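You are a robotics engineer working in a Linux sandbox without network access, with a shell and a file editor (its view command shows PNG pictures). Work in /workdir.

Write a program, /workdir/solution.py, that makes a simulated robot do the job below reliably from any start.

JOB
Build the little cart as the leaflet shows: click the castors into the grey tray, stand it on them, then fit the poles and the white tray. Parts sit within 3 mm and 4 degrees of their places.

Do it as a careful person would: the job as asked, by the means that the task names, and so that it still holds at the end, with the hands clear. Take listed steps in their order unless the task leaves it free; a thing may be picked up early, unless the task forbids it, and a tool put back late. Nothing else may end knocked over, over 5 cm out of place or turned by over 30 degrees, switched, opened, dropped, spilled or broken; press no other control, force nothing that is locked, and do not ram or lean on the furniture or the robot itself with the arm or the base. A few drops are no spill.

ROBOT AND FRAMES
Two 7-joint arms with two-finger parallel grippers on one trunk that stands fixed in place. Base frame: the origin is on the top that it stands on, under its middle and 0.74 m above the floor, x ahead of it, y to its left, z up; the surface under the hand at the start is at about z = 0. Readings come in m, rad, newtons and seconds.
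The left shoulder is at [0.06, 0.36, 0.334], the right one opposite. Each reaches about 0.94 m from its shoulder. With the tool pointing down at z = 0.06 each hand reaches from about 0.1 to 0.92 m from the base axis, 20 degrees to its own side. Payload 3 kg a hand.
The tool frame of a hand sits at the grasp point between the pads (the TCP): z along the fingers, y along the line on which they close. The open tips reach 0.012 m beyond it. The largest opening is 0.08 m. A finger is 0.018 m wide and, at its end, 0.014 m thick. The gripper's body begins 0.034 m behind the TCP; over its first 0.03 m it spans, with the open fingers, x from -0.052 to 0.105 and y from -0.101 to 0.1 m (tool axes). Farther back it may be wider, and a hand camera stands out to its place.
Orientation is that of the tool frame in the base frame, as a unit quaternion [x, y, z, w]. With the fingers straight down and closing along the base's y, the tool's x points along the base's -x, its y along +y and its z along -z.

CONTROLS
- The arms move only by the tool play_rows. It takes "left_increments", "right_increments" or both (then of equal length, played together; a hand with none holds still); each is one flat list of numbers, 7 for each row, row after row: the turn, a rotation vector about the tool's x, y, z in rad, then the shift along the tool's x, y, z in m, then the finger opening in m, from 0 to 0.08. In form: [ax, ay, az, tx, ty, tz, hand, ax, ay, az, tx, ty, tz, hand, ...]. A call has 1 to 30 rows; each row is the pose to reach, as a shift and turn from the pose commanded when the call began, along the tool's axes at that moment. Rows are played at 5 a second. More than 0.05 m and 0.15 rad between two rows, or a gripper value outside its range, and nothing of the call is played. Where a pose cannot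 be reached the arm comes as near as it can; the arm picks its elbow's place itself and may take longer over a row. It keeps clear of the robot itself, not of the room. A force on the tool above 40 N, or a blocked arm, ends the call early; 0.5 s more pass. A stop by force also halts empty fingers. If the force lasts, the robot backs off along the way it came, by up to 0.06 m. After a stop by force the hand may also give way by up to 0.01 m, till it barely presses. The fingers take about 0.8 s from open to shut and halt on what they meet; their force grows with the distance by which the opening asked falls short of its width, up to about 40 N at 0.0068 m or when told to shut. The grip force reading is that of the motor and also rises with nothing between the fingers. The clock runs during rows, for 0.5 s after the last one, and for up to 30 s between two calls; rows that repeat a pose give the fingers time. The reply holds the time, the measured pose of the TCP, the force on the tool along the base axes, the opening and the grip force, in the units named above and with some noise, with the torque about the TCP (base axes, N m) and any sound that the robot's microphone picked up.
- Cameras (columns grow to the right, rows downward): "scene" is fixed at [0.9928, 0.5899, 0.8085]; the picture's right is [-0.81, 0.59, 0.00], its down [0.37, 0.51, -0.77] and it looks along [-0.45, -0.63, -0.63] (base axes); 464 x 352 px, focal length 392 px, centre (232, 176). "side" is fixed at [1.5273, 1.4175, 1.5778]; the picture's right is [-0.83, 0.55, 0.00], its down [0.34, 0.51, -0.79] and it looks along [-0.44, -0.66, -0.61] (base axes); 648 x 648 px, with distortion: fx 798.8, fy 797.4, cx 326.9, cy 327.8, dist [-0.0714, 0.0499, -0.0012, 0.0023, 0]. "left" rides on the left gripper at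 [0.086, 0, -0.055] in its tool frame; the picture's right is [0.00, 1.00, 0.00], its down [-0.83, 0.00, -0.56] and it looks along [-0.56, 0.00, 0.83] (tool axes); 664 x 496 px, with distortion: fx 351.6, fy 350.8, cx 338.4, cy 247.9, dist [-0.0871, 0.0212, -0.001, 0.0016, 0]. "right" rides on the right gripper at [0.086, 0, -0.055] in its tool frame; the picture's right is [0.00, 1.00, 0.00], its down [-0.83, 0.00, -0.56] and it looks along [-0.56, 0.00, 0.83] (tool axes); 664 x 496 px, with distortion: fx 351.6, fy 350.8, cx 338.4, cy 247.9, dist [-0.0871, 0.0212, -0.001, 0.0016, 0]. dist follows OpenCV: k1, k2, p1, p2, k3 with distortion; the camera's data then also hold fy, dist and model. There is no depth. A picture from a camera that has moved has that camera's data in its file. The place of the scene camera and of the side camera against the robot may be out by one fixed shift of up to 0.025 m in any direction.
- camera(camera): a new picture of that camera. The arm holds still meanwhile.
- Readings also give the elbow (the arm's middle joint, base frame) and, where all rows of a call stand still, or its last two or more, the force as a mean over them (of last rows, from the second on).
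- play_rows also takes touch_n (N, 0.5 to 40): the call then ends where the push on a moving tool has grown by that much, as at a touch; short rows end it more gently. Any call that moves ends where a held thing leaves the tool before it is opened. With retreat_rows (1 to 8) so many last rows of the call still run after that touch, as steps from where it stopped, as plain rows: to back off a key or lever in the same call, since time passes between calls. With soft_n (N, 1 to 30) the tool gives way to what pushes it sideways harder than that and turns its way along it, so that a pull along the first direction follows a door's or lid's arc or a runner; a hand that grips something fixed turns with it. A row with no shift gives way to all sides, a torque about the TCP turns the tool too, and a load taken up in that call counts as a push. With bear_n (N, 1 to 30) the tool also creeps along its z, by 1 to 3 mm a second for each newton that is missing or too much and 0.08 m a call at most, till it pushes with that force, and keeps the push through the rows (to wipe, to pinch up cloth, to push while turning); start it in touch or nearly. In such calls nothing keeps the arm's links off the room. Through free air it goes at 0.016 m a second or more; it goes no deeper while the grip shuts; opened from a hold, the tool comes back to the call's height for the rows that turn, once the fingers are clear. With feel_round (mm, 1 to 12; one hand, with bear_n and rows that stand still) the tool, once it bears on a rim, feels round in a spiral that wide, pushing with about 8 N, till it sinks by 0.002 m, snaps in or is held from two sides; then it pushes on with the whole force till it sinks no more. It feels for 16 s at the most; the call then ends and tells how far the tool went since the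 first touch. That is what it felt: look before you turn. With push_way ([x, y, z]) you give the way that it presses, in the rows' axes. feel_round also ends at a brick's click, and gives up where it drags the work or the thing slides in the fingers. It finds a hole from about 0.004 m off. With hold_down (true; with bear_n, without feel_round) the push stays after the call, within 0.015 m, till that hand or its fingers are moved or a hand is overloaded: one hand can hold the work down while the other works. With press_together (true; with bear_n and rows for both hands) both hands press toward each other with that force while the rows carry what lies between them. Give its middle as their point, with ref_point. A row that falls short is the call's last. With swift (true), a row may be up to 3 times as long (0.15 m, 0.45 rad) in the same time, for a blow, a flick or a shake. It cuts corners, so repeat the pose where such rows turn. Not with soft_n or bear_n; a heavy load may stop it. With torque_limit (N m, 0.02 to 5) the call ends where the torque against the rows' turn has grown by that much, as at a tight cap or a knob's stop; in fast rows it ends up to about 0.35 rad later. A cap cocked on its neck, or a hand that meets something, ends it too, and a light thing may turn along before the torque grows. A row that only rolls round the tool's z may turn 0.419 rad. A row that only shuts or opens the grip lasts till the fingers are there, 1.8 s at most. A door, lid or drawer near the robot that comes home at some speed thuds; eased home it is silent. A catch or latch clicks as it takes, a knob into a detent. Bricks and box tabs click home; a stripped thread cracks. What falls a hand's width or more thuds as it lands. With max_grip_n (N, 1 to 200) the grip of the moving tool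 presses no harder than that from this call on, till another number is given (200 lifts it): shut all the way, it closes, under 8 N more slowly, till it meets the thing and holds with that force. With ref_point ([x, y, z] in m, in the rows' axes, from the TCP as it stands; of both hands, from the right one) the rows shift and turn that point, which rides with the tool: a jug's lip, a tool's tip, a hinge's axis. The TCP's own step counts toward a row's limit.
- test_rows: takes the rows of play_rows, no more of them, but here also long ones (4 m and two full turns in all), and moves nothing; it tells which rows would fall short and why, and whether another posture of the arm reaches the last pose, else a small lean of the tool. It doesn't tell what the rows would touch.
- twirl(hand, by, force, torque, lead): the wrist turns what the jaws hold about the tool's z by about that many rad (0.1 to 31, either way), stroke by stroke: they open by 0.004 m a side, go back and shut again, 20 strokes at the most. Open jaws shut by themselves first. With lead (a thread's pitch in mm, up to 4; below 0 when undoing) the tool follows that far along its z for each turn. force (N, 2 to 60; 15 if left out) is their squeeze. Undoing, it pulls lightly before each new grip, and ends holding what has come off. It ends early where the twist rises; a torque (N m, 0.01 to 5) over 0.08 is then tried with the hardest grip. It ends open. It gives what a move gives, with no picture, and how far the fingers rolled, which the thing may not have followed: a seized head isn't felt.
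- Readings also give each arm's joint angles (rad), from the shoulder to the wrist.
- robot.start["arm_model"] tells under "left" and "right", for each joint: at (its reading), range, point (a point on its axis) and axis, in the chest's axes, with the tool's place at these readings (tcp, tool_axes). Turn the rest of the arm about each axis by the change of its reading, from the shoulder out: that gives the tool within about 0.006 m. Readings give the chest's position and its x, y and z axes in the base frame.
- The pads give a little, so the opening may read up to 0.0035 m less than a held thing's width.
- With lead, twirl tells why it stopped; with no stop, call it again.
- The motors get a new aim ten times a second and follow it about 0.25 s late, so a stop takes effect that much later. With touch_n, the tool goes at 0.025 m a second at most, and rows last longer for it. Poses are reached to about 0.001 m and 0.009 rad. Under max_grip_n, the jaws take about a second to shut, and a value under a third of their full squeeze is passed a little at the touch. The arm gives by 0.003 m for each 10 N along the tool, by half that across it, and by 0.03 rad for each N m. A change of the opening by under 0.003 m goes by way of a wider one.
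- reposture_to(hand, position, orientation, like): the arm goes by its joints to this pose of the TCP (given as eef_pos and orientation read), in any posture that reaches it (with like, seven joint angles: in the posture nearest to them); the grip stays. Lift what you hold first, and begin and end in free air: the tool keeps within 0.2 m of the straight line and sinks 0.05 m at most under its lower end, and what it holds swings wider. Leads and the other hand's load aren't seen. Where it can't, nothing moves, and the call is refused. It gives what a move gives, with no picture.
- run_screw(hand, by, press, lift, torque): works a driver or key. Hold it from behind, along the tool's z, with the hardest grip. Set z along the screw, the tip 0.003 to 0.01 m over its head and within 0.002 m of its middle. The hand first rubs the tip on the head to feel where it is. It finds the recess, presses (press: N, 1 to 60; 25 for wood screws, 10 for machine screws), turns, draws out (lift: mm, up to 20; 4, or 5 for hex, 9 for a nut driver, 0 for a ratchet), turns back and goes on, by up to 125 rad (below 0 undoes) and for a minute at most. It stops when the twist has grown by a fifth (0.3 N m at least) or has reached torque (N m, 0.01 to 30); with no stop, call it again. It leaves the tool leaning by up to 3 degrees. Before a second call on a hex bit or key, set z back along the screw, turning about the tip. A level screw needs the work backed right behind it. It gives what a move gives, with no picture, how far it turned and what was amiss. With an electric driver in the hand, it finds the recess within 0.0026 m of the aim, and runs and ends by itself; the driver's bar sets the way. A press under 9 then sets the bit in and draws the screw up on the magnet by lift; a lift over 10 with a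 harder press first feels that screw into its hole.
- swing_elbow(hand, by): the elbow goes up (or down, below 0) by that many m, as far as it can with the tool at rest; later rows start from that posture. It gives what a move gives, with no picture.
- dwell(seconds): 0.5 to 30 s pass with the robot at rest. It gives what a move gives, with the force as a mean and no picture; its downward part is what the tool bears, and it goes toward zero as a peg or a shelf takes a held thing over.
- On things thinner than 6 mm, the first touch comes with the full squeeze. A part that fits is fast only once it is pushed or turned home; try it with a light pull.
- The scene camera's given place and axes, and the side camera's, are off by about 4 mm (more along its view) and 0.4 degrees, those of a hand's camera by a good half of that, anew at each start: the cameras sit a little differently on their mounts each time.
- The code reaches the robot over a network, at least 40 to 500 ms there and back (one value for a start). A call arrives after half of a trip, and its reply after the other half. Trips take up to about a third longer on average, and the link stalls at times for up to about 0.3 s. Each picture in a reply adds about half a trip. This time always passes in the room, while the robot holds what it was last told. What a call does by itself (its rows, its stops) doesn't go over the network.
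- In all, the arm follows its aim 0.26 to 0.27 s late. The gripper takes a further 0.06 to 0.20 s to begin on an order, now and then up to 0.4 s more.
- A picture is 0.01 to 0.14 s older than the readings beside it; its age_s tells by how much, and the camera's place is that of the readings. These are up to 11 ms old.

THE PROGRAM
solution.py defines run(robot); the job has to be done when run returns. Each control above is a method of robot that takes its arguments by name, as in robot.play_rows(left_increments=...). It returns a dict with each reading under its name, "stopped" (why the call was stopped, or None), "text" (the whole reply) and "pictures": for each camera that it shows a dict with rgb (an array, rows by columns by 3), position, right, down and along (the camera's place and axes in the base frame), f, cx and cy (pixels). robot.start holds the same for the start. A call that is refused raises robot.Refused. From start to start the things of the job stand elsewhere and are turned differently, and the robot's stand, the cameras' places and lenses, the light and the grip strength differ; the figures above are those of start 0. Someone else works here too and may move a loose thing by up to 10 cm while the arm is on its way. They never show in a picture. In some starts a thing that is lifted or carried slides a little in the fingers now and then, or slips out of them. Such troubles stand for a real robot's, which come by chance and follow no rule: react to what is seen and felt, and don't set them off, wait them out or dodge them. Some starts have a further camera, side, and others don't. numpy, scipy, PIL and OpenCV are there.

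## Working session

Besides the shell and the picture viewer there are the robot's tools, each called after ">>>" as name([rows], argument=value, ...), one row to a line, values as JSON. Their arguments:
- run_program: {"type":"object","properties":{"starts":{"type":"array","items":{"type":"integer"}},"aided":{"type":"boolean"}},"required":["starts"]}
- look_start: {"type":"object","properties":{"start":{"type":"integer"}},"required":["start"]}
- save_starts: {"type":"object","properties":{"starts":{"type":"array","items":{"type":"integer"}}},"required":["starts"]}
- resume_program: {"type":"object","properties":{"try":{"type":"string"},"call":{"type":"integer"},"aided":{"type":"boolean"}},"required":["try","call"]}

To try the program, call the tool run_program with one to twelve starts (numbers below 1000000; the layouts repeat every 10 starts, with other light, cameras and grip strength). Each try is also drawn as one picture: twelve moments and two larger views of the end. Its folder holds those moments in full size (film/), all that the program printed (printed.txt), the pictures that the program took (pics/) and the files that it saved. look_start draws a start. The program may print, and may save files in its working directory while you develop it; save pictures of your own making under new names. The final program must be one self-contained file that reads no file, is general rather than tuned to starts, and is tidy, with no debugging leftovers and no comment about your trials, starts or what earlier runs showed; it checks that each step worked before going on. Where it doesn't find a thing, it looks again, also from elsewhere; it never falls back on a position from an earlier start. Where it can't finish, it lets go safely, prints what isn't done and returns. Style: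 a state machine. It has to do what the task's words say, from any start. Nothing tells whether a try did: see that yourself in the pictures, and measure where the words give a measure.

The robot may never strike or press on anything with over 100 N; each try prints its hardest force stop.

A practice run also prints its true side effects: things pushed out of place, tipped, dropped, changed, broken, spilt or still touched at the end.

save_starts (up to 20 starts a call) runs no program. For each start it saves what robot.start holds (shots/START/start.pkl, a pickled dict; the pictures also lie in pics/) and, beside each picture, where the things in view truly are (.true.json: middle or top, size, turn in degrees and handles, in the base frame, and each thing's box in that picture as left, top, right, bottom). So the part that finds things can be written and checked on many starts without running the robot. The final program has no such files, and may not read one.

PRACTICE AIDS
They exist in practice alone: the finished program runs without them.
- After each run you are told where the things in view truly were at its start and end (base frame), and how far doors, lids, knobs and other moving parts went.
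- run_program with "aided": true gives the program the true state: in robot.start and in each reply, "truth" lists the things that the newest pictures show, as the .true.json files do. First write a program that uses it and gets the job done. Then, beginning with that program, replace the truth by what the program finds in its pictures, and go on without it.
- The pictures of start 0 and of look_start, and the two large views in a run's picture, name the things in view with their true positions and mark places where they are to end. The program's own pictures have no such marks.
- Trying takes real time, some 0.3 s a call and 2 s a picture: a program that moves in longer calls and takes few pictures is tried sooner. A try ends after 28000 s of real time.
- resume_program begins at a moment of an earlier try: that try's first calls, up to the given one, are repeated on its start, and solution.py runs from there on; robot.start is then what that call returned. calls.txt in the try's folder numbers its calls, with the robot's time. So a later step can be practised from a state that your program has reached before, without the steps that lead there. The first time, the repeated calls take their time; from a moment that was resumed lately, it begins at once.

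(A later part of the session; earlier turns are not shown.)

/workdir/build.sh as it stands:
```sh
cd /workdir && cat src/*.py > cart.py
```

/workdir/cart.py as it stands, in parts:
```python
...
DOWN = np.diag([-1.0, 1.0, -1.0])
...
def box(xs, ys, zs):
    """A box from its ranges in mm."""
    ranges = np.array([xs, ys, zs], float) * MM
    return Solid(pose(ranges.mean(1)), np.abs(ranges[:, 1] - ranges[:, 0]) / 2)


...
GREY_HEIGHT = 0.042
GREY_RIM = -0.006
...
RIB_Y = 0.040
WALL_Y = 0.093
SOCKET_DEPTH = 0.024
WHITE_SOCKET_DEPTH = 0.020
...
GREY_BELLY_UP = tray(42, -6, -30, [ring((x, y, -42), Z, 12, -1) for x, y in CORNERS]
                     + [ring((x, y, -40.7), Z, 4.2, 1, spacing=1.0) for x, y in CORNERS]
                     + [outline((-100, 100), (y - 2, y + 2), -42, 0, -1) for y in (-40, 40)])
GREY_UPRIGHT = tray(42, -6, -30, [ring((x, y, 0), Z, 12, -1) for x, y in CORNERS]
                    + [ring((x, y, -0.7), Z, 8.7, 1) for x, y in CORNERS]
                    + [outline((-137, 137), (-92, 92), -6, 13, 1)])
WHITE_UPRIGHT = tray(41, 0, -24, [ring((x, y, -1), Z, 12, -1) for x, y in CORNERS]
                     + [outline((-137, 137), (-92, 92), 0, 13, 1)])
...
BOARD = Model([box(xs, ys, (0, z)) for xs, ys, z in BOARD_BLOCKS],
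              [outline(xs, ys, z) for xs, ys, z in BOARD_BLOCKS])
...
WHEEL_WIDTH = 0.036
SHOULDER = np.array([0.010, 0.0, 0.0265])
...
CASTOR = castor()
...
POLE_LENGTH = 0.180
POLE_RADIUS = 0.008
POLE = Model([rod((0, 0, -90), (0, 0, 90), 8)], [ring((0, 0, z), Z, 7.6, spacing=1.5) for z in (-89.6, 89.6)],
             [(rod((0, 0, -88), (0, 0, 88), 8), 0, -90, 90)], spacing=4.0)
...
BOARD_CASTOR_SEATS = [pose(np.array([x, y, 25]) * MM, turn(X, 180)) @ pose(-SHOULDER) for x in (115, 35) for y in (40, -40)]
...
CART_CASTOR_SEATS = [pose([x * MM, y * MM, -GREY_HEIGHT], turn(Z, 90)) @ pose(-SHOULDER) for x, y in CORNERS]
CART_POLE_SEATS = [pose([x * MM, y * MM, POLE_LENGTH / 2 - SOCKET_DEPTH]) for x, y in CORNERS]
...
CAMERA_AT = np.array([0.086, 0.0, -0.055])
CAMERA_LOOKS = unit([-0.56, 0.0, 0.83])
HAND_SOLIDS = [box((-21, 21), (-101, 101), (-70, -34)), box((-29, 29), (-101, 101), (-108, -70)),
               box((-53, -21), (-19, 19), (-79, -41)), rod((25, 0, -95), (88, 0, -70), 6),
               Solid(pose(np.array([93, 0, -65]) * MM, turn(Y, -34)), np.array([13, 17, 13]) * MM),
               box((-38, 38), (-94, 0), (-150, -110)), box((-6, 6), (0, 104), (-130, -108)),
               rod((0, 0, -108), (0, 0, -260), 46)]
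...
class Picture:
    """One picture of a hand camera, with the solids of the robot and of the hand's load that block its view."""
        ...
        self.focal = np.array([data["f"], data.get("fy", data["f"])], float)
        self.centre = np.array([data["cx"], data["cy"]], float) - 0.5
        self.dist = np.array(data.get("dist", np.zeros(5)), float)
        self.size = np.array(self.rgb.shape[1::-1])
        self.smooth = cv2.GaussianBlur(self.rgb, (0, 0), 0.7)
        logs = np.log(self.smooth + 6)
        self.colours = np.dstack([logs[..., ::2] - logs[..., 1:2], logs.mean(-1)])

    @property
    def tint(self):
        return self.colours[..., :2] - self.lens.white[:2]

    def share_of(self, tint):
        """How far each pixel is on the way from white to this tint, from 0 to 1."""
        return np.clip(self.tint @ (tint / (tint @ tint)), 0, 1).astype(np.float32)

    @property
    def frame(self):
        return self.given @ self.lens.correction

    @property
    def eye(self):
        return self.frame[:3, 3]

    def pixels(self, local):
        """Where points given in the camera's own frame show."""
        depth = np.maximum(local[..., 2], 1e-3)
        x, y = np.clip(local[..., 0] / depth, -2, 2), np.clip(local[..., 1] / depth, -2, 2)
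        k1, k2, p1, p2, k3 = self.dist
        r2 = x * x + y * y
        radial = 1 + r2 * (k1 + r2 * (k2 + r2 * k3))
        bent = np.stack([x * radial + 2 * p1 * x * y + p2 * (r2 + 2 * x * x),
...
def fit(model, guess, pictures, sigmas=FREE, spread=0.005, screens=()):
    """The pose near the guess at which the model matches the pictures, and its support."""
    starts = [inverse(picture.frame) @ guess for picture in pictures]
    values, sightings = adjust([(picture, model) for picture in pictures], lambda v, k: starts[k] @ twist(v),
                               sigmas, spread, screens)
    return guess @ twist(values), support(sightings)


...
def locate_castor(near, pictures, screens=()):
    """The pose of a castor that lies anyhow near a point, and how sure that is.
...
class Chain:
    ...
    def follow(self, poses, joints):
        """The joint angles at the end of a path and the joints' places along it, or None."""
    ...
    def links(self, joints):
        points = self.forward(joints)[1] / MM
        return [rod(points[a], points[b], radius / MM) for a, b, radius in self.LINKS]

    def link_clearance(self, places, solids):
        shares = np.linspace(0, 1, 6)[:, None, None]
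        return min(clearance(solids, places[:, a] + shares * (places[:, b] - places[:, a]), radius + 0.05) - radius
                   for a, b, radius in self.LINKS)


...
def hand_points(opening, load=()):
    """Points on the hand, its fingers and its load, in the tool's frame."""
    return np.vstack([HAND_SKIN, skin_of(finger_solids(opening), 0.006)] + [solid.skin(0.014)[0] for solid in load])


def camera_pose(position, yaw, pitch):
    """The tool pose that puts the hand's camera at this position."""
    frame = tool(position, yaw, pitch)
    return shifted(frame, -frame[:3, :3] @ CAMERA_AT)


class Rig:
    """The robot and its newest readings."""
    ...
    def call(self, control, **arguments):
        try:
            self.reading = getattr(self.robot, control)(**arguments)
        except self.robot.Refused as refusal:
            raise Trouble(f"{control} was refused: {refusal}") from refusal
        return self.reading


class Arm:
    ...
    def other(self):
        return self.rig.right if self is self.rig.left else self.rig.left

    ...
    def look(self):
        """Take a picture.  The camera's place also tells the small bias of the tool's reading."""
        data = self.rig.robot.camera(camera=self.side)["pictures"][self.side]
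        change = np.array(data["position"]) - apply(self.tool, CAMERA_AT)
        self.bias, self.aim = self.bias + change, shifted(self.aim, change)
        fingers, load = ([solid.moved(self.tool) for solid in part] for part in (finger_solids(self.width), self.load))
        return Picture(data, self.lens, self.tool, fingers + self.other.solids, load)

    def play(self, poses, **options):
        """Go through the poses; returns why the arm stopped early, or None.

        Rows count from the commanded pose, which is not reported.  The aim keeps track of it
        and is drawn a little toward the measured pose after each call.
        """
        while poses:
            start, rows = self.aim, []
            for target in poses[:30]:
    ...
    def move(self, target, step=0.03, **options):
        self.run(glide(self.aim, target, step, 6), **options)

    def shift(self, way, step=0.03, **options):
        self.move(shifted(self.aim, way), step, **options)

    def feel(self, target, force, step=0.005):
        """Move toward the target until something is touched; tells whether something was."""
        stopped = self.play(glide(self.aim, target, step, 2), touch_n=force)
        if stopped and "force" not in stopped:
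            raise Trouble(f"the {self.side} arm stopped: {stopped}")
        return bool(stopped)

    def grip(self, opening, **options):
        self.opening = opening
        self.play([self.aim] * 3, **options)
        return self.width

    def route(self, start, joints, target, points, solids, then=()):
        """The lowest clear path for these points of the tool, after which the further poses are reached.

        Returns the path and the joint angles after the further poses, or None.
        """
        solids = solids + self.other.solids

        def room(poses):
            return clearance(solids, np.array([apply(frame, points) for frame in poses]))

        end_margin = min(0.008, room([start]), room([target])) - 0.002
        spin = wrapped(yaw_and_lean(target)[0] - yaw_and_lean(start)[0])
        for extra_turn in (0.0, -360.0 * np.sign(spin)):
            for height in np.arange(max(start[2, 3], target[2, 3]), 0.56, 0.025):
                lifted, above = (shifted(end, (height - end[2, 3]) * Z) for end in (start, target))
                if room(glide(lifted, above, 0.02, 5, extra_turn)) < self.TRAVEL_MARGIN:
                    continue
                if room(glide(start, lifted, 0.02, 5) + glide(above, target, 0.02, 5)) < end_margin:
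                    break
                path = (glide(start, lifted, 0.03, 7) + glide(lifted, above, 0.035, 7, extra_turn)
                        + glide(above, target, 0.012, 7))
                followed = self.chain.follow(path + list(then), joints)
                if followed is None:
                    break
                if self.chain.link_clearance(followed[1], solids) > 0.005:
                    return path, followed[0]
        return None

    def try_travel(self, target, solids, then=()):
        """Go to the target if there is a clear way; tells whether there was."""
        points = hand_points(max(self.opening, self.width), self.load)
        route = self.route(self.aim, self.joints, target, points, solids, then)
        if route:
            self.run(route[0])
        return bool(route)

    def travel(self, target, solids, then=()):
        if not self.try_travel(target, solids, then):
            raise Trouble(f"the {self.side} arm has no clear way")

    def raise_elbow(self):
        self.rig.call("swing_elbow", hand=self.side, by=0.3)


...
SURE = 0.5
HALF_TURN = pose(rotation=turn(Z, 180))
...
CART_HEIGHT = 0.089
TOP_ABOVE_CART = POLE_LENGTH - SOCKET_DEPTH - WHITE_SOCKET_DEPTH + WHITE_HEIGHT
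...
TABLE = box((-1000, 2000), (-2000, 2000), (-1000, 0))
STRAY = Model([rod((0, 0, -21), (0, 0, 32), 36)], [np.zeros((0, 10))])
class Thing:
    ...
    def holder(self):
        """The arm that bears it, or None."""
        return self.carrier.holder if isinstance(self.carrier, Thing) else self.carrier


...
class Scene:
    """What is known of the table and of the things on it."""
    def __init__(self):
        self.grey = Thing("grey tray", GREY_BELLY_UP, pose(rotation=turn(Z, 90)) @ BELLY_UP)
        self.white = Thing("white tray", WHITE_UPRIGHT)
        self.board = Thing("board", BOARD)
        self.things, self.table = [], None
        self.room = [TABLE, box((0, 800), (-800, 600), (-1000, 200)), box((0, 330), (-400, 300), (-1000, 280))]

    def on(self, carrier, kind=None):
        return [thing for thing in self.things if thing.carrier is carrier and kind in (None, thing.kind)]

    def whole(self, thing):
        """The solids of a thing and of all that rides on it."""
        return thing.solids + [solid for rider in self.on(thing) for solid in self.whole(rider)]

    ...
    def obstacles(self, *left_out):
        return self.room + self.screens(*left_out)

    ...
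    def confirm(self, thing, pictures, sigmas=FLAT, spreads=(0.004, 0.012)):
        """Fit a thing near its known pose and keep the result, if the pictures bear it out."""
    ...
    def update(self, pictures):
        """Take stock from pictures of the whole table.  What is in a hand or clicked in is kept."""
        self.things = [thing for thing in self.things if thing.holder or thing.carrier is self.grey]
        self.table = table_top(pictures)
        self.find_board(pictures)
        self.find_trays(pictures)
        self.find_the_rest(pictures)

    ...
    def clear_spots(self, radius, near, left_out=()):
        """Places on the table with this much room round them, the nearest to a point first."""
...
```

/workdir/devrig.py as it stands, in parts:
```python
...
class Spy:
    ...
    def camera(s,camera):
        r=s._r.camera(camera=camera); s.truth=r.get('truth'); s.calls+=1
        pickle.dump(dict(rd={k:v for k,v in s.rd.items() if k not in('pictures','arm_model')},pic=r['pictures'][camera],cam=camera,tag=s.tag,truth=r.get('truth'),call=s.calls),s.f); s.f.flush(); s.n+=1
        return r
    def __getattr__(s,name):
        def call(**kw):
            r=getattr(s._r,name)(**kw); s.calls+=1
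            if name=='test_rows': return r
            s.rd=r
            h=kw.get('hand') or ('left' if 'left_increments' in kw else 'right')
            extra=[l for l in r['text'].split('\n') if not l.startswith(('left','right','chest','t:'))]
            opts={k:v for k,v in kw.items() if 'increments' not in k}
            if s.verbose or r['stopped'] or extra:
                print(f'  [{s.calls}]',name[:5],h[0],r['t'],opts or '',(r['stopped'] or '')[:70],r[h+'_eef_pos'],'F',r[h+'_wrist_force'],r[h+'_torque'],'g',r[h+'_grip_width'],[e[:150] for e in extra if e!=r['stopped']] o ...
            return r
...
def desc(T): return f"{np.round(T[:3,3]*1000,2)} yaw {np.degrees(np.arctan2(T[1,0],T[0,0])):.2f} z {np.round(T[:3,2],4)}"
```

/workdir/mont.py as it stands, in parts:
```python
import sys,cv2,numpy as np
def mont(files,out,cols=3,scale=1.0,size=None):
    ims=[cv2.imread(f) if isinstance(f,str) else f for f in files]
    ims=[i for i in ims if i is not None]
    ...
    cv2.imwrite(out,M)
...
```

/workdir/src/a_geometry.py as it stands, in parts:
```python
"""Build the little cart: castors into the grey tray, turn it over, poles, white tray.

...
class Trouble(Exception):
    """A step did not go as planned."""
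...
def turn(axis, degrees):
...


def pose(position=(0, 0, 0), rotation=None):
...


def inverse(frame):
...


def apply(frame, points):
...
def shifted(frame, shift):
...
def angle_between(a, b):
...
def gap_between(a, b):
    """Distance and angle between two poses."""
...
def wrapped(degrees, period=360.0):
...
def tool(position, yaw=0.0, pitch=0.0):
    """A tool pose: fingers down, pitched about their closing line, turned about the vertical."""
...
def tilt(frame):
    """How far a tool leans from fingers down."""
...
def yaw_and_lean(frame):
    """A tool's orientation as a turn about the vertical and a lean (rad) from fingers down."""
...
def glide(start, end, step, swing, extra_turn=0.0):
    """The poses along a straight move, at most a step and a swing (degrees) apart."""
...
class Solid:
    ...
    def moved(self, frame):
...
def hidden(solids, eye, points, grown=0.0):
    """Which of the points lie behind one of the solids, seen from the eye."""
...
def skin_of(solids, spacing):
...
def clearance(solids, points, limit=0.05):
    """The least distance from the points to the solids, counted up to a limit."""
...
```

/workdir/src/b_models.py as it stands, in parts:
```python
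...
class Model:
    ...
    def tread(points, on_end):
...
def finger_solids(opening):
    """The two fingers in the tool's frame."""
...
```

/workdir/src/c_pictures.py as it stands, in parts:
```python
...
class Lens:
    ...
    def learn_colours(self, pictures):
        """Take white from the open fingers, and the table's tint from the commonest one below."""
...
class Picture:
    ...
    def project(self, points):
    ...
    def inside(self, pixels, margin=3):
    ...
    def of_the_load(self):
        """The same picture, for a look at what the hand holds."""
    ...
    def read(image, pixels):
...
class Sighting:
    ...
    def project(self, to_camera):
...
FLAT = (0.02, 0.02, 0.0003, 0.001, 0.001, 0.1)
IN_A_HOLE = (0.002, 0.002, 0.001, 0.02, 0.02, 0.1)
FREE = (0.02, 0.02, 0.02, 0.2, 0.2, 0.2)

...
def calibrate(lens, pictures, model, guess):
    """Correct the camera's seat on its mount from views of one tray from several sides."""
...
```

```bash
cd /workdir; cat > src/g_planning.py <<'E'
# ---------------------------------------------------------------------------- planning

# A grasp is the tool's pose in the frame of a part.  A seat is a pose of the part on a
# carrier (None for the table or the air), how deep it goes in, and the force that tells it is home.
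Grasp = namedtuple("Grasp", "frame opening width cost")
Seat = namedtuple("Seat", "carrier local depth force cost", defaults=(0.0, 3.0, 0.0))
Plan = namedtuple("Plan", "grasp seat cost")

HOVER = 0.025
LIFT = 0.045
LEAST_ROOM = 0.0015


def seat_frame(seat):
    return seat.local if seat.carrier is None else seat.carrier.frame @ seat.local


def spun(frame, step):
    """The pose turned about the vertical through its origin, all the way round."""
    return [pose(frame[:3, 3], turn(Z, yaw) @ frame[:3, :3]) for yaw in range(0, 360, step)]


def castor_grasps():
    """By the faces of the wheel from all round, or else by its tread."""
    grasps = []
    for angle, side in itertools.product(range(-170, 181, 5), (0, 180)):
        by_faces = pose(rotation=turn(Y, angle) @ turn(Z, side)) @ pose(-0.003 * Z)
        grasps += [Grasp(by_faces, 0.056, WHEEL_WIDTH, 0.0), Grasp(by_faces, 0.044, WHEEL_WIDTH, 0.5)]
        if abs(angle) <= 90:
            by_tread = pose(rotation=turn(X, angle) @ turn(Z, side + 90)) @ pose(-0.007 * Z)
            grasps.append(Grasp(by_tread, 0.068, 0.0445, 2.0))
    return grasps


def pole_grasps():
    """Near one end: from beyond the end, or aslant as for a pole that lies."""
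    grasps = []
    for end, spin in itertools.product((0, 180), range(0, 360, 30)):
        near_end = pose(rotation=turn(Y, end) @ turn(Z, spin)) @ pose((POLE_LENGTH / 2 - 0.015) * Z)
        grasps.append(Grasp(near_end @ pose(rotation=DOWN), 0.036, 2 * POLE_RADIUS, 0.0))
        for angle, side in itertools.product((60, 75, 90), (0, 180)):
            aslant = near_end @ pose(-0.005 * Z, turn(Y, angle) @ DOWN @ turn(Z, side)) @ pose(-0.0075 * Z)
            grasps.append(Grasp(aslant, 0.03, 2 * POLE_RADIUS, 1.0))
    return grasps


def rib_grasps():
    """A tray that lies belly up, by one of its ribs."""
    return [Grasp(pose([along, side * RIB_Y, -GREY_HEIGHT - 0.0015], turn(Z, yaw)), 0.03, 0.004, 30 * abs(along))
            for along, side, yaw in itertools.product((0, -0.008, 0.008), (-1, 1), (0, 180))]


def wall_grasps(rim):
    """A tray by the middle of a long wall, from its open side."""
    return [Grasp(pose([0, side * WALL_Y, rim - 0.006], turn(Z, yaw) @ DOWN), 0.036, 0.0035, 0.0)
            for side, yaw in itertools.product((-1, 1), (0, 180))]


class Planner:
    """Chooses a grasp and a seat for a part so that the hand has room at both and gets there."""

    MOST_ROUTES = 25

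    def __init__(self, scene, arm, part):
        self.scene, self.arm, self.part = scene, arm, part
        self.own = [solid.moved(inverse(part.frame)) for solid in scene.whole(part)]
        self.around = scene.obstacles(part, *scene.on(part))
        self.hands = {}

    def cramp(self, grasp, frame):
        """A cost that grows as the open hand gets less room, with the part at this pose."""
        if grasp.opening not in self.hands:
            self.hands[grasp.opening] = hand_points(grasp.opening)
        room = clearance(self.around, apply(frame @ grasp.frame, self.hands[grasp.opening]), 0.014)
        return np.inf if room < LEAST_ROOM else ((0.014 - room) / 0.008) ** 2

    def fits_round(self, grasp):
        return clearance(self.own, apply(grasp.frame, self.hands[grasp.opening]), 0.01) > 0.0005

    def reaches(self, grasp, start, seat):
        """Whether the arm gets to the part, unless it holds it already, and from there to the seat."""
        arm, here, there = self.arm, self.arm.aim, seat_frame(seat) @ grasp.frame
        joints = arm.joints
        if start is not None:
            pick = start @ grasp.frame
            above = shifted(pick, LIFT * Z)
            route = arm.route(here, joints, above, self.hands[grasp.opening], self.around, [pick, above])
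            if route is None:
                return False
            here, joints = above, route[1]
        load = hand_points(grasp.width, [solid.moved(inverse(grasp.frame)) for solid in self.own])
        return bool(arm.route(here, joints, shifted(there, (seat.depth + HOVER) * Z), load, self.around, [there]))

    def choose(self, start, grasps, seats, leads_on=lambda seat: True):
        """The cheapest plan for the part at the start pose (None if it is in the hand), or None."""
        choices, goals = [], [seat_frame(seat) for seat in seats]
        yaw_now = yaw_and_lean(self.arm.aim)[0]
        for grasp in grasps:
            pick = self.arm.aim if start is None else start @ grasp.frame
            cost = grasp.cost
            if start is not None:
                if tilt(pick) > 61:
                    continue
                cost += self.cramp(grasp, start) + (tilt(pick) / 45) ** 2
                if np.isinf(cost) or not self.fits_round(grasp):
                    continue
            yaw = yaw_and_lean(pick)[0]
            for seat, goal in zip(seats, goals):
                put = goal @ grasp.frame
                if tilt(put) < 95:
                    turns = abs(wrapped(yaw - yaw_now)) + abs(wrapped(yaw_and_lean(put)[0] - yaw))
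                    choices.append(Plan(grasp, seat, cost + seat.cost + (tilt(put) / 45) ** 2 + turns / 900))
        choices.sort(key=lambda plan: plan.cost)
        roomy = []
        for plan in choices[:1500]:
            cramp = self.cramp(plan.grasp, seat_frame(plan.seat))
            if np.isfinite(cramp):
                roomy.append(plan._replace(cost=plan.cost + cramp))
        refused = []
        for plan in sorted(roomy, key=lambda plan: plan.cost):
            ends = [frame @ plan.grasp.frame for frame in (start, seat_frame(plan.seat)) if frame is not None]
            if any(all(gap_between(a, b) < (0.001, 0) and gap_between(a, b)[1] < 8 for a, b in zip(ends, others))
                   for others in refused):
                continue
            if self.reaches(plan.grasp, start, plan.seat) and leads_on(plan.seat):
                return plan
            refused.append(ends)
            if len(refused) > self.MOST_ROUTES:
                break
        return None


E
cat > src/h_job.py <<'E'
# --------------------------------------------------------------------------------- job

TAB_UP = turn(Y, 86)
CART_PLACE = np.array([0.49, -0.07])
HANDOVER_PLACES = [(0.48, 0.04, 0.27), (0.48, 0.04, 0.31), (0.52, 0.0, 0.31), (0.45, 0.08, 0.33)]
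ON_END = turn(X, -90) @ turn(Z, 90)


class Job:
    """The state machine.  Each state does one step and returns the next state."""

    MOST_SETBACKS = 25

    def __init__(self, robot):
        self.rig, self.scene = Rig(robot), Scene()
        self.left, self.right = self.rig.left, self.rig.right
        self.calibrated = False
        self.part = self.grasp = None

    def run(self):
        state, setbacks = self.survey, 0
        while state:
            try:
                state = state()
            except Trouble as trouble:
                setbacks += 1
                print(f"{state.__name__}: {trouble}")
                state = self.recover if setbacks <= self.MOST_SETBACKS else self.give_up

    # ---- moving and looking

    def rest(self, arm):
        """Take an arm to its own side of the table."""
        target = tool([0.45, 0.47 * arm.sign - 0.04, 0.38], -45 * arm.sign)
        if gap_between(arm.aim, target)[0] > 0.02:
            arm.travel(target, self.scene.obstacles())
            arm.raise_elbow()

    def use(self, arm):
        self.rest(arm.other)
        return arm

    def arms_for(self, point):
        """Both arms, the handier one first."""
        return (self.left, self.right) if point[1] > 0.1 else (self.right, self.left)

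    def look_from(self, arm, position, yaw, pitch):
        """A picture from this place of the camera, in a list that is empty if there is no way there."""
        return [arm.look()] if arm.try_travel(camera_pose(position, yaw, pitch), self.scene.obstacles()) else []

    def look_at(self, arm, thing, distance, yaw, earlier=()):
        """A picture of a thing from above, from another direction than the earlier ones."""
        screens = self.scene.screens(thing, *self.scene.on(thing))
        probes = thing.centre + 0.02 * np.array([Z, Z + X, Z - X, Z + Y, Z - Y])
        for farther, turned, pitch in itertools.product((0, 0.06, 0.13, 0.2), (0, 60, -60, 120, -120, 180), (22, 0, 45)):
            looks = tool((0, 0, 0), yaw + turned, pitch)[:3, :3] @ turn(Y, 8) @ CAMERA_LOOKS
            eye = thing.centre - (distance + farther) * looks
            if hidden(screens, eye, probes).any() or any(angle_between(looks, thing.centre - p.eye) < 20 for p in earlier):
                continue
            for picture in self.look_from(arm, eye, yaw + turned, pitch):
                return picture
        raise Trouble(f"the {arm.side} camera gets no view of the {thing.kind}")

    # ---- taking stock

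    def survey(self):
        pictures = []
        for arm, places in ((self.left, (0.0, 0.3)), (self.right, (-0.53, -0.25))):
            if self.part in (self.scene.grey, self.scene.white) and self.part.holder is arm:
                continue
            if arm is self.right or self.scene.things:
                self.use(arm)
            own = [picture for y in places for picture in self.look_from(arm, (0.55, y, 0.5), 0, 34)]
            if arm.lens.table is None and own:
                arm.lens.learn_colours(own)
            pictures += own
        if not pictures:
            raise Trouble("neither camera gets over the table")
        self.scene.update(pictures)
        return self.decide if self.calibrated else self.calibrate_cameras

    def calibrate_cameras(self):
        grey = self.scene.grey
        for arm in (self.right, self.left):
            self.use(arm)
            pictures = []
            for offset, yaw, pitch in (((0, 0, 0.34), 0, 25), ((-0.11, 0, 0.28), 0, 0), ((0, 0.07, 0.35), 90, 15),
                                       ((0.1, 0, 0.28), 160, 0), ((0, 0, 0.34), 160, 25)):
                position = grey.centre + np.array(offset) * (1, arm.sign, 1)
                pictures += self.look_from(arm, position, -arm.sign * yaw, pitch)
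            if len(pictures) < 3:
                raise Trouble(f"the {arm.side} camera gets too few views of the grey tray")
            before = arm.lens.correction
            frame, share = calibrate(arm.lens, pictures, grey.model, grey.frame)
            print("calibrated", share)
            if share < 0.75:
                arm.lens.correction = before
                raise Trouble("the views of the grey tray disagree")
            grey.put(frame, None)
        self.calibrated = True
        return self.survey

    def decide(self):
        """Go on with the part in hand, or with the first step of the leaflet that is not done."""
        scene, grey = self.scene, self.scene.grey
        if self.part is grey and not scene.upright:
            return self.hand_over
        if self.part:
            return self.place
        if len(scene.on(grey, "castor")) < 4:
            return self.fetch_castor
        if not scene.upright:
            return self.fetch_grey_tray
        if len(scene.on(grey, "pole")) < 4:
            return self.fetch_pole
        return self.inspect if scene.white.carrier is grey else self.fetch_white_tray

    # ---- where a part may go

    def free_seats(self, carrier, frames):
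        taken = [thing.local[:3, 3] for thing in self.scene.on(carrier)]
        return [frame for frame in frames if all(np.linalg.norm(frame[:3, 3] - other) > 0.03 for other in taken)]

    def seats_for(self, part):
        """The seats of a part in the cart, and then those from which it can be taken anew."""
        scene, grey, board = self.scene, self.scene.grey, self.scene.board
        if part.kind == "castor":
            yield [Seat(grey, frame, 0.012, 10.0) for frame in self.free_seats(grey, CART_CASTOR_SEATS)]
            yield [Seat(board, frame @ pose(SHOULDER, turn(Z, yaw)) @ pose(-SHOULDER), 0.011, 5.0)
                   for frame in self.free_seats(board, BOARD_CASTOR_SEATS) for yaw in range(0, 360, 30)]
            yield self.table_seats(part, 0.05, [frame for frame in spun(pose(0.0225 * Z, TAB_UP), 30)])
        elif part.kind == "pole":
            yield [Seat(grey, turned @ pose(rotation=turn(X, end)), SOCKET_DEPTH, 6.0)
                   for frame in self.free_seats(grey, CART_POLE_SEATS) for turned in spun(frame, 30) for end in (0, 180)]
        elif part is scene.white:
            yield [Seat(grey, frame, WHITE_SOCKET_DEPTH, 5.0) for frame in spun(pose(TOP_ABOVE_CART * Z), 180)]
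        elif scene.upright:
            yield self.table_seats(part, 0.11, spun(pose(CART_HEIGHT * Z, turn(Z, 90)), 180), CART_PLACE)
        else:
            yield [Seat(None, pose(place, ON_END) @ twin, cost=rank)
                   for rank, place in enumerate(HANDOVER_PLACES) for twin in (pose(), HALF_TURN)]

    def table_seats(self, part, radius, stances, near=None):
        """Seats on the table where the part has room all round."""
        left_out = [part] + self.scene.on(part)
        near = part.centre if near is None else near
        skin = apply(inverse(part.frame), skin_of(self.scene.whole(part), 0.014))
        around = [solid for solid in self.scene.obstacles(*left_out) if solid is not TABLE]
        seats = []
        for spot, stance in itertools.product(self.scene.clear_spots(radius, near, left_out)[:25], stances):
            frame = shifted(stance, [*spot, 0])
            room = clearance(around, apply(frame, skin), 0.04)
            if room > 0.012:
                seats.append(Seat(None, frame, cost=5 * np.linalg.norm(spot - near[:2]) + 30 * (0.04 - room)))
        return seats

    def plan_for(self, arm, part, grasps, start):
        """The best plan that ends in the cart or brings the part nearer to that, or None."""
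        planner = Planner(self.scene, arm, part)
        tiers = []
        for seats in self.seats_for(part):
            def leads_on(seat):
                return not tiers or any(planner.choose(seat_frame(seat), self.grasps_for(part), tier) for tier in tiers)

            plan = planner.choose(start, grasps, seats, leads_on)
            if plan:
                return plan
            tiers.append(seats)
        return None

    def grasps_for(self, part):
        if part is self.scene.grey:
            return rib_grasps()
        return {"castor": castor_grasps, "pole": pole_grasps, "white tray": lambda: wall_grasps(0.0)}[part.kind]()

    # ---- fetching

    def fetch_castor(self):
        """Loose castors go first, while the choice of holes is widest."""
        scene = self.scene
        for stray in scene.on(None, "stray"):
            self.identify(stray)
        return self.fetch(scene.on(None, "castor") + scene.on(scene.board, "castor"), "castor")

    def identify(self, stray):
        arm = self.use(self.arms_for(stray.centre)[0])
        pictures = [self.look_at(arm, stray, 0.22, yaw_and_lean(arm.aim)[0])]
        pictures.append(self.look_at(arm, stray, 0.22, yaw_and_lean(arm.aim)[0], pictures))
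        frame, share = locate_castor(stray.centre, pictures, self.scene.screens(stray))
        print("stray", stray.centre, frame[:3, 3], frame[:3, 2], share)
        if share > SURE:
            stray.kind, stray.model = "castor", CASTOR
            stray.put(frame, None)
        else:
            stray.kind = "unknown"

    def fetch_grey_tray(self):
        grey = self.scene.grey
        arm = self.use(self.right)
        if not self.scene.confirm(grey, [self.look_at(arm, grey, 0.33, yaw_and_lean(arm.aim)[0])]):
            raise Trouble("the grey tray is not where it was")
        return self.fetch([grey], grey.kind, [self.right])

    def fetch_pole(self):
        return self.fetch(self.scene.on(None, "pole") + self.scene.on(self.scene.board, "pole"), "pole")

    def fetch_white_tray(self):
        return self.fetch([self.scene.white], "white tray")

    def fetch(self, parts, name, arms=None):
        if not parts:
            raise Trouble(f"no further {name} is found")
        for rank, part in itertools.product(range(len(arms or "lr")), parts):
            arm = self.use((arms or self.arms_for(part.centre))[rank])
            plan = self.plan_for(arm, part, self.grasps_for(part), part.frame)
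            if plan:
                print("plan", arm.side, part.kind, part.centre, "tilts", tilt(part.frame @ plan.grasp.frame), tilt(seat_frame(plan.seat) @ plan.grasp.frame), seat_frame(plan.seat)[:3, 3], plan.cost)
                self.take(arm, part, plan.grasp)
                return self.decide
        raise Trouble(f"there is no way to take a {name}")

    def take(self, arm, part, grasp):
        """Come down on a part, making sure on the way that it is still there, and lift it."""
        scene = self.scene
        arm.opening = grasp.opening
        sigmas = FLAT if part in (scene.grey, scene.white) else NEAR
        for height in (0.14, LIFT):
            if arm.try_travel(shifted(part.frame @ grasp.frame, height * Z), scene.obstacles()):
                picture = arm.look()
                if picture.inside(picture.project(part.centre), 30) and not scene.confirm(part, [picture], sigmas):
                    raise Trouble(f"the {part.kind} is not where it was")
        target = part.frame @ grasp.frame
        arm.travel(shifted(target, LIFT * Z), scene.obstacles())
        if arm.feel(target, 4) and gap_between(arm.tool, target)[0] > 0.004:
            raise Trouble(f"the fingers met something above the {part.kind}")
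        self.close_on(arm, part, grasp)
        arm.shift(LIFT * Z, 0.008)
        self.check_grip()

    def close_on(self, arm, part, grasp):
        frame, width = part.frame, arm.grip(0.0)
        if not max(grasp.width - 0.004, 0.001) < width < grasp.width + 0.004:
            arm.grip(grasp.opening)
            raise Trouble(f"the fingers did not close on the {part.kind}")
        part.put(frame, arm)
        part.local[1, 3] = inverse(grasp.frame)[1, 3]
        self.part, self.grasp = part, grasp._replace(width=width)
        self.note_hold()

    def note_hold(self):
        arm = self.part.holder
        arm.load = [solid.moved(inverse(arm.tool)) for solid in self.scene.whole(self.part)]
        self.grasp = self.grasp._replace(frame=inverse(self.part.local))

    def check_grip(self):
        if self.part.holder.width < max(self.grasp.width - 0.006, 0.001):
            raise Trouble(f"the {self.part.kind} has slipped out of the fingers")

    def check_hold(self, pictures):
        """See how the part lies in the fingers now."""
        self.check_grip()
        before = self.part.local
        if not self.scene.confirm(self.part, [picture.of_the_load() for picture in pictures], IN_HAND):
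            raise Trouble(f"the {self.part.kind} does not lie in the fingers as it did")
        print("  hold changed", gap_between(before, self.part.local))
        self.note_hold()

    # ---- placing

    def choose_seat(self):
        plan = self.plan_for(self.part.holder, self.part, [self.grasp], None)
        if plan is None:
            raise Trouble(f"there is no way to put the {self.part.kind} anywhere")
        return plan.seat

    def hand_over(self):
        """Hold the grey tray on end, and take it from its open side with the left hand."""
        scene, grey, giver, taker = self.scene, self.scene.grey, self.right, self.left
        self.use(giver).travel(shifted(seat_frame(self.choose_seat()) @ self.grasp.frame, HOVER * Z), scene.obstacles())
        grasp = max(wall_grasps(GREY_RIM), key=lambda g: (grey.frame @ g.frame)[0, 3] - 0.01 * (grey.frame @ g.frame)[2, 0])
        taker.opening = grasp.opening
        taker.travel(grey.frame @ grasp.frame @ pose([0, 0, -0.2]) @ pose(inverse(grasp.frame)[:3, 3] * Y), scene.obstacles())
        grey.model = GREY_UPRIGHT
        try:
            for back in (0.05, 0.0):
                self.check_grip()
                picture = taker.look()
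                picture.robot = [solid.moved(taker.tool) for solid in finger_solids(taker.width)]
                self.check_hold([picture])
                target = grey.frame @ grasp.frame @ pose(-back * Z)
                if back:
                    taker.move(target, 0.02)
                elif taker.feel(target, 4) and gap_between(taker.tool, target)[0] > 0.004:
                    raise Trouble("the left fingers met something before the wall of the grey tray")
            self.close_on(taker, grey, grasp)
        except Trouble:
            grey.model = GREY_BELLY_UP
            raise
        giver.load = []
        giver.grip(0.04)
        giver.move(giver.aim @ pose(-0.1 * Z), 0.02)
        self.rest(giver)
        return self.decide

    def place(self):
        """Bring the part in hand over its seat, look, and lower it until it is home."""
        scene, part, arm = self.scene, self.part, self.part.holder
        self.use(arm)
        seat = self.choose_seat()
        base, pictures = seat.carrier, []
        if base and part is not scene.white:
            pictures.append(self.look_at(arm, base, 0.3, yaw_and_lean(seat_frame(seat) @ self.grasp.frame)[0]))
            self.check_hold(pictures)
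            if not scene.confirm(base, pictures):
                raise Trouble(f"the {base.kind} is not where it was")
        for _ in range(4):
            arm.travel(shifted(seat_frame(seat) @ self.grasp.frame, (seat.depth + HOVER) * Z), scene.obstacles())
            self.check_grip()
            if part is scene.white:
                self.watch_from_the_side()
            elif base:
                pictures.append(arm.look())
                self.check_hold(pictures[-1:])
                scene.confirm(base, pictures)
            if self.lower(seat):
                self.let_go(seat)
                return self.decide
            arm.shift((seat.depth + HOVER) * Z, 0.01)
            pictures = [self.look_at(arm, base, 0.3, yaw_and_lean(arm.aim)[0])] if base and part is not scene.white else []
        raise Trouble(f"the {part.kind} does not go home")

    def watch_from_the_side(self):
        """See the white tray and the cart under it with the free hand's camera."""
        scene, arm = self.scene, self.part.holder.other
        pictures = []
        for away, height, pitch in ((0.38, 0.36, -35), (0.30, 0.52, -10)):
            pictures += self.look_from(arm, [*(scene.grey.centre + arm.sign * away * Y)[:2], height], -90 * arm.sign, pitch)
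        for picture in pictures:
            picture.robot = [s for s in picture.robot if not any(np.allclose(s.frame, w.frame) for w in self.part.solids)]
        if not pictures or not scene.confirm(scene.grey, pictures):
            raise Trouble("the cart is not where it was")
        self.check_hold(pictures + [arm.other.look()])
        for pole in scene.on(scene.grey, "pole"):
            before = pole.frame
            print("  pole", scene.confirm(pole, pictures, IN_A_HOLE, (0.003,)), apply(pole.frame, 0.09 * Z * np.sign(pole.frame[2, 2])) - apply(before, 0.09 * Z * np.sign(before[2, 2])), pole.local[:3, 3])

    def lower(self, seat):
        """Lower the part into its seat; tells whether it is home."""
        arm = self.part.holder
        goal = seat_frame(seat) @ self.grasp.frame
        arm.move(shifted(goal, (seat.depth + 0.005) * Z), 0.01)
        print("  miss", np.round((arm.tool - goal)[:3, 3] * 1000, 1))
        arm.heard_click = False
        arm.feel(shifted(goal, -(0.003 if seat.depth else 0.01) * Z), seat.force, 0.002)
        high = arm.tool[2, 3] - goal[2, 3]
        print("  high", round(high * 1000, 1), arm.heard_click, arm.read("wrist_force"))
        self.check_grip()
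        if self.part.kind == "castor" and seat.carrier is self.scene.grey and arm.heard_click:
            return True
        return high < (0.003 if seat.depth else 0.008)

    def let_go(self, seat):
        part, arm = self.part, self.part.holder
        part.put(seat_frame(seat), seat.carrier)
        self.part, arm.load = None, []
        arm.grip(self.grasp.opening)
        arm.shift(0.06 * Z, 0.02)
        if tilt(arm.aim) > 20:
            arm.raise_elbow()

    # ---- ending

    def inspect(self):
        self.rest(self.left)
        self.rest(self.right)
        return None

    def recover(self):
        if self.part and self.part.holder.width < max(self.grasp.width - 0.006, 0.001):
            part, arm = self.part, self.part.holder
            self.part, arm.load, arm.opening = None, [], 0.08
            part.put(part.frame, None)
            self.scene.things.remove(part)
        return self.survey

    def give_up(self):
        print("gave up")
        return None


def run(robot):
    Job(robot).run()
E
python - <<'E'
s=open('/workdir/src/c_pictures.py').read()
s=s.replace('''FREE = (''','''NEAR = (0.003, 0.003, 0.003, 0.05, 0.05, 0.05)
IN_HAND = (0.004, 0.004, 0.004, 0.08, 0.08, 0.08)
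FREE = (''')
open('/workdir/src/c_pictures.py','w').write(s)
E
sh build.sh; python -c "import cart"
```

```text
(no output)
```

```bash
cd /workdir; python - <<'E'
s=open('src/g_planning.py').read()
a=s.index("        refused = []\n")
s=s[:a]+'''        refused = []
        for plan in sorted(roomy, key=lambda plan: plan.cost):
            ends = [frame @ plan.grasp.frame for frame in (start, seat_frame(plan.seat)) if frame is not None]
            if any(all(map(alike, ends, others)) for others in refused):
                continue
            if self.reaches(plan.grasp, start, plan.seat) and leads_on(plan.seat):
                return plan
            refused.append(ends)
            if len(refused) > self.MOST_ROUTES:
                break
        return None


'''
s=s.replace('''def castor_grasps''','''def alike(a, b):
    distance, angle = gap_between(a, b)
    return distance < 0.02 and angle < 8


def castor_grasps''')
open('src/g_planning.py','w').write(s)

s=open('src/e_arms.py').read()
a=s.index("    @property\n    def solids(self):"); b=s.index("    def play(")
s=s[:a]+'''    @property
    def solids(self):
        return self.placed(HAND_SOLIDS + finger_solids(self.width)) + self.chain.links(self.joints)

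    def placed(self, solids):
        return [solid.moved(self.tool) for solid in solids]

    def look(self):
        """Take a picture.  The camera's place also tells the small bias of the tool's reading."""
        data = self.rig.robot.camera(camera=self.side)["pictures"][self.side]
        change = np.array(data["position"]) - apply(self.tool, CAMERA_AT)
        self.bias, self.aim = self.bias + change, shifted(self.aim, change)
        return Picture(data, self.lens, self.tool, self.placed(finger_solids(self.width)) + self.other.solids,
                       self.placed(self.load) + self.other.placed(self.other.load))

'''+s[b:]
s=s.replace("solids = solids + self.other.solids\n","solids = solids + self.other.solids + self.other.placed(self.other.load)\n")
open('src/e_arms.py','w').write(s)

s=open('src/h_job.py').read()
s=s.replace('''                self.check_grip()
                picture = taker.look()
                picture.robot = [solid.moved(taker.tool) for solid in finger_solids(taker.width)]
                self.check_hold([picture])
''','''                self.check_hold([taker.look()])
''')
s=s.replace('''        for picture in pictures:
            picture.robot = [s for s in picture.robot if not any(np.allclose(s.frame, w.frame) for w in self.part.solids)]
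''','')
s=s.replace('''        arm.move(shifted(goal, (seat.depth + 0.005) * Z), 0.01)
''','''        arm.move(shifted(goal, (seat.depth + HOVER) * Z), 0.01)
        arm.feel(shifted(goal, (seat.depth + 0.005) * Z), 3)
''')
s=s.replace('''            self.scene.things.remove(part)
        return self.survey''','''            self.scene.things.remove(part)
        self.scene.room.append(UNKNOWN)
        return self.survey''')
open('src/h_job.py','w').write(s)
s=open('src/f_scene.py').read()
s=s.replace("[TABLE, box((0, 800), (-800, 600), (-1000, 200)), box(","[TABLE, UNKNOWN, box(")
s=s.replace("STRAY =","UNKNOWN = box((0, 800), (-800, 600), (-1000, 200))\nSTRAY =")
open('src/f_scene.py','w').write(s)
E
cat > devrun.py <<'E'
"""dev entry: runs cart.Job under the Spy, tracing states and fits"""
import sys; sys.path.insert(0,'/workdir')
from devrig import *
import importlib.util, shutil, traceback
def load_cart():
    shutil.copy('/workdir/cart_run.py','cart_used.py')
    spec=importlib.util.spec_from_file_location('cart','cart_used.py'); m=importlib.util.module_from_spec(spec); sys.modules['cart']=m; spec.loader.exec_module(m); return m
STATES='survey calibrate_cameras fetch_castor fetch_grey_tray fetch_pole fetch_white_tray hand_over place inspect recover give_up'.split()
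def instrument(cart,spy,job):
    t0=time.time()
    def wrap(name):
        f=getattr(cart.Job,name)
        def g(self):
            spy.tag=name; print(f'== {name} call {spy.calls} t {spy.rd["t"]:.0f} real {time.time()-t0:.0f} cpu {time.process_time():.0f}',flush=True)
            rig=job.rig; r=rig.robot; rd=rig.reading; rig.robot=None; rig.reading={k:v for k,v in rd.items() if k!='pictures'}
            pickle.dump((name,job),open(f'state{spy.calls}.pkl','wb')); rig.robot=r; rig.reading=rd
            return f(self)
        g.__name__=name; setattr(cart.Job,name,g)
    for n in STATES:
        if hasattr(cart.Job,n): wrap(n)
    cf=cart.Scene.confirm; fit=cart.fit; last=[]
    def fit2(*a,**k):
        r=fit(*a,**k); last.append(round(r[1],2)); return r
    cart.fit=fit2
    def confirm(self,thing,pictures,*a,**k):
        last.clear(); b=thing.frame; r=cf(self,thing,pictures,*a,**k); d,ang=cart.gap_between(b,thing.frame)
        if spy.tag!='survey' or thing.kind not in('pole','castor'): print(f'    fit {thing.kind} pic{spy.n-1} {last} moved {d*1000:.1f} {ang:.1f} -> {desc(thing.frame)}')
        return r
    cart.Scene.confirm=confirm
def run(robot):
    cart=load_cart(); spy=Spy(robot,False); job=cart.Job(spy); instrument(cart,spy,job); job.run()
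    print('END t',spy.rd['t'])
def resume(robot,path):
    cart=load_cart(); spy=Spy(robot,False); name,job=pickle.load(open(path,'rb')); job.rig.robot=spy; job.rig.call('dwell',seconds=0.5)
    sc=job.scene
    for t in sc.things+[sc.grey,sc.white,sc.board]:
        for n in 'GREY_BELLY_UP GREY_UPRIGHT WHITE_UPRIGHT BOARD CASTOR POLE STRAY'.split():
            m=getattr(cart,n)
            if m.edges.shape==t.model.edges.shape and np.allclose(m.edges,t.model.edges): t.model=m
    sc.room[0]=cart.TABLE
    instrument(cart,spy,job); job.run(getattr(job,name)); print('END t',spy.rd['t'])
E
python - <<'E'
s=open('/workdir/src/h_job.py').read()
s=s.replace('''    def run(self):
        state, setbacks = self.survey, 0
''','''    def run(self, state=None):
        state, setbacks = state or self.survey, 0
''')
open('/workdir/src/h_job.py','w').write(s)
E
cat > go.sh <<'E'
# go.sh [statefile]: freeze the sources and write a dev solution.py
cd /workdir; sh build.sh; python -c "import cart" && cp cart.py cart_run.py
if [ -n "$1" ]; then printf "import sys; sys.path.insert(0,'/workdir')\nimport devrun\ndef run(robot): devrun.resume(robot,'/workdir/runs/$1')\n" > solution.py
else printf "import sys; sys.path.insert(0,'/workdir')\nimport devrun\ndef run(robot): devrun.run(robot)\n" > solution.py; fi
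E
sh go.sh
```

```text
(no output)
```

>>> run_program(starts=[0])

```text
start 0: the program ran to its end; ended at 13 s after 6 calls; force stops 0; side effects: none; picture: runs/018_start0/film.png
truly, at the start (base frame, m): grey cart tray middle [0.459, -0.073, 0.021], turned 84.0 degrees; cart pole middle [0.465, -0.443, 0.099], turned 0.0 degrees; cart pole middle [0.465, -0.363, 0.099], turned 0.0 degrees; cart pole middle [0.395, -0.443, 0.099], turned 0.0 degrees; cart pole middle [0.395, -0.363, 0.099], turned 0.0 degrees; white cart tray middle [0.488, 0.26, 0.021], turned 114.0 degrees; castor middle [0.615, -0.443, 0.043], turned 90.0 degrees; castor middle [0.615, -0.363, 0.043], turned 90.0 degrees; castor middle [0.566, -0.53, 0.021], turned -118.0 degrees; castor middle [0.535, -0.363, 0.043], turned 90.0 degrees; cart parts board middle [0.51, -0.403, 0.02], turned 90.0 degrees; cart leaflet middle [0.175, -0.068, 0.133], turned 90.0 degrees
truly, at the end (base frame, m): grey cart tray middle [0.459, -0.073, 0.021], turned 84.0 degrees; cart pole middle [0.465, -0.443, 0.099], turned 0.0 degrees; cart pole middle [0.465, -0.363, 0.099], turned 0.0 degrees; cart pole middle [0.395, -0.443, 0.099], turned 0.0 degrees; cart pole middle [0.395, -0.363, 0.099], turned 0.0 degrees; white cart tray middle [0.488, 0.26, 0.021], turned 114.0 degrees; castor middle [0.615, -0.443, 0.043], turned 90.0 degrees; castor middle [0.615, -0.363, 0.043], turned 90.0 degrees; castor middle [0.566, -0.53, 0.021], turned -118.0 degrees; castor middle [0.535, -0.363, 0.043], turned 90.0 degrees; cart parts board middle [0.51, -0.403, 0.02], turned 90.0 degrees
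23 cpu 11
survey: the right arm has no clear way
== recover call 6 t 12 real 24 cpu 12
== survey call 6 t 12 real 24 cpu 12
survey: the right arm has no clear way
== recover call 6 t 12 real 24 cpu 12
== survey call 6 t 12 real 24 cpu 12
survey: the right arm has no clear way
== recover call 6 t 12 real 25 cpu 13
== survey call 6 t 12 real 25 cpu 13
survey: the right arm has no clear way
== recover call 6 t 12 real 25 cpu 13
== survey call 6 t 12 real 25 cpu 13
survey: the right arm has no clear way
== recover call 6 t 12 real 26 cpu 14
== survey call 6 t 12 real 26 cpu 14
survey: the right arm has no clear way
== recover call 6 t 12 real 26 cpu 14
== survey call 6 t 12 real 26 cpu 14
survey: the right arm has no clear way
== recover call 6 t 12 real 27 cpu 15
== survey call 6 t 12 real 27 cpu 15
survey: the right arm has no clear way
== recover call 6 t 12 real 27 cpu 15
== survey call 6 t 12 real 27 cpu 15
survey: the right arm has no clear way
== recover call 6 t 12 real 28 cpu 16
== survey call 6 t 12 real 28 cpu 16
survey: the right arm has no clear way
== recover call 6 t 12 real 28 cpu 16
== survey call 6 t 12 real 28 cpu 16
survey: the right arm has no clear way
== recover call 6 t 12 real 29 cpu 17
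== survey call 6 t 12 real 29 cpu 17
survey: the right arm has no clear way
== recover call 6 t 12 real 29 cpu 18
== survey call 6 t 12 real 29 cpu 18
survey: the right arm has no clear way
== recover call 6 t 12 real 30 cpu 18
== survey call 6 t 12 real 30 cpu 18
survey: the right arm has no clear way
== recover call 6 t 12 real 31 cpu 19
== survey call 6 t 12 real 31 cpu 19
survey: the right arm has no clear way
== recover call 6 t 12 real 32 cpu 20
== survey call 6 t 12 real 32 cpu 20
survey: the right arm has no clear way
== recover call 6 t 12 real 32 cpu 20
== survey call 6 t 12 real 32 cpu 20
survey: the right arm has no clear way
== recover call 6 t 12 real 32 cpu 21
== survey call 6 t 12 real 32 cpu 21
survey: the right arm has no clear way
== recover call 6 t 12 real 33 cpu 21
== survey call 6 t 12 real 33 cpu 21
survey: the right arm has no clear way
== recover call 6 t 12 real 34 cpu 22
== survey call 6 t 12 real 34 cpu 22
survey: the right arm has no clear way
== recover call 6 t 12 real 35 cpu 23
== survey call 6 t 12 real 35 cpu 23
survey: the right arm has no clear way
== recover call 6 t 12 real 35 cpu 23
== survey call 6 t 12 real 35 cpu 23
survey: the right arm has no clear way
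== give_up call 6 t 12 real 36 cpu 24
gave up
END t 12.4
```

```bash
cd /workdir; head -30 runs/018_start0/printed.txt; cat > t3.py <<'E'
from off import *
import sys
name,job=pickle.load(open('runs/018_start0/state6.pkl','rb'))
R=job.right; print(R.aim,R.joints); sol=job.scene.obstacles()
target = tool([0.45, -0.51, 0.38], 45)
pts=hand_points(0.08)
for s in sol+R.other.solids: print(round(clearance([s],apply(target,pts),0.3),3),end=' ')
path=glide(R.aim,target,0.03,7); f=R.chain.follow(path,R.joints); print(f and f[0])
for s in sol+R.other.solids: print(round(R.chain.link_clearance(f[1],[s]),3),end=' ')
print(f[1][0],f[1][-1])
E
python t3.py
```

```text
== survey call 0 t 0 real 0 cpu 1
    fit board pic1 [0.86] moved 0.1 0.0 -> [ 510.71 -403.19    0.08] yaw 0.25 z [-0.0001  0.      1.    ]
    fit white tray pic1 [0.73] moved 0.1 0.0 -> [486.51 261.25  41.26] yaw -65.24 z [-0.      0.0001  1.    ]
    fit grey tray pic1 [0.66, 0.66] moved 0.0 0.0 -> [457.54 -71.69   0.09] yaw 83.99 z [ 0.0001  0.0002 -1.    ]
== calibrate_cameras call 6 t 12 real 20 cpu 8
calibrate_cameras: the right camera gets too few views of the grey tray
== recover call 6 t 12 real 22 cpu 10
== survey call 6 t 12 real 22 cpu 10
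survey: the right arm has no clear way
== recover call 6 t 12 real 22 cpu 10
== survey call 6 t 12 real 22 cpu 10
survey: the right arm has no clear way
== recover call 6 t 12 real 23 cpu 11
== survey call 6 t 12 real 23 cpu 11
survey: the right arm has no clear way
== recover call 6 t 12 real 23 cpu 11
== survey call 6 t 12 real 23 cpu 11
survey: the right arm has no clear way
== recover call 6 t 12 real 24 cpu 12
== survey call 6 t 12 real 24 cpu 12
survey: the right arm has no clear way
== recover call 6 t 12 real 24 cpu 12
== survey call 6 t 12 real 24 cpu 12
survey: the right arm has no clear way
== recover call 6 t 12 real 25 cpu 13
== survey call 6 t 12 real 25 cpu 13
survey: the right arm has no clear way
== recover call 6 t 12 real 25 cpu 13
== survey call 6 t 12 real 25 cpu 13
survey: the right arm has no clear way
[[-1.      0.      0.      0.4365]
 [ 0.      1.      0.     -0.5183]
 [ 0.      0.     -1.      0.3641]
 [ 0.      0.      0.      1.    ]] [-0.387 -0.45  -0.009  2.447 -0.003  1.147 -0.394]
0.3 -0.084 0.289 0.168 0.168 0.168 0.168 0.168 0.168 0.168 0.168 0.168 0.168 0.168 0.168 0.168 0.168 0.168 0.168 0.168 0.168 0.168 0.168 0.168 0.168 0.168 0.168 0.168 0.3 0.3 0.3 0.207 0.203 0.3 0.3 0.3 0.3 0.3 0.3 0.3 0.3 0.3 0.3 0.3 0.3 0.3 0.3 0.3 0.3 0.3 0.3 0.3 0.3 0.3 0.3 0.3 0.3 0.3 0.3 0.3 0.3 0.3 0.3 0.3 0.3 0.3 0.3 0.3 0.3 0.3 0.3 0.3 0.3 0.3 0.3 0.3 0.3 0.3 0.3 0.3 0.3 [-0.2421 -0.4331 -0.1108  2.3875 -0.0503  1.1853 -1.1087]
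0.05 -0.058 0.035 0.05 0.05 0.05 0.05 0.05 0.05 0.05 0.05 0.05 0.05 0.05 0.05 0.05 0.05 0.05 0.05 0.05 0.05 0.05 0.05 0.05 0.05 0.05 0.05 0.05 0.05 0.05 0.05 0.05 0.05 0.05 0.05 0.05 0.05 0.05 0.05 0.05 0.05 0.05 0.05 0.05 0.05 0.05 0.05 0.05 0.05 0.05 0.05 0.05 0.05 0.05 0.05 0.05 0.05 0.05 0.05 0.05 0.05 0.05 0.05 0.05 0.05 0.05 0.05 0.05 0.05 0.05 0.05 0.05 0.05 0.05 0.05 0.05 0.05 0.05 0.05 0.05 0.05 [[ 0.0598 -0.3601  0.3339]
 [ 0.0598 -0.3601  0.3339]
 [-0.068  -0.3109  0.6187]
 [ 0.0007 -0.3395  0.6545]
 [ 0.3566 -0.4842  0.5736]
 [ 0.3566 -0.4842  0.5736]
 [ 0.4383 -0.5172  0.4665]] [[ 0.0598 -0.3601  0.3339]
 [ 0.0598 -0.3601  0.3339]
 [-0.0689 -0.3283  0.6207]
 [ 0.0012 -0.355   0.6552]
 [ 0.3664 -0.4821  0.5872]
 [ 0.3664 -0.4821  0.5872]
 [ 0.4499 -0.5102  0.4802]]
```

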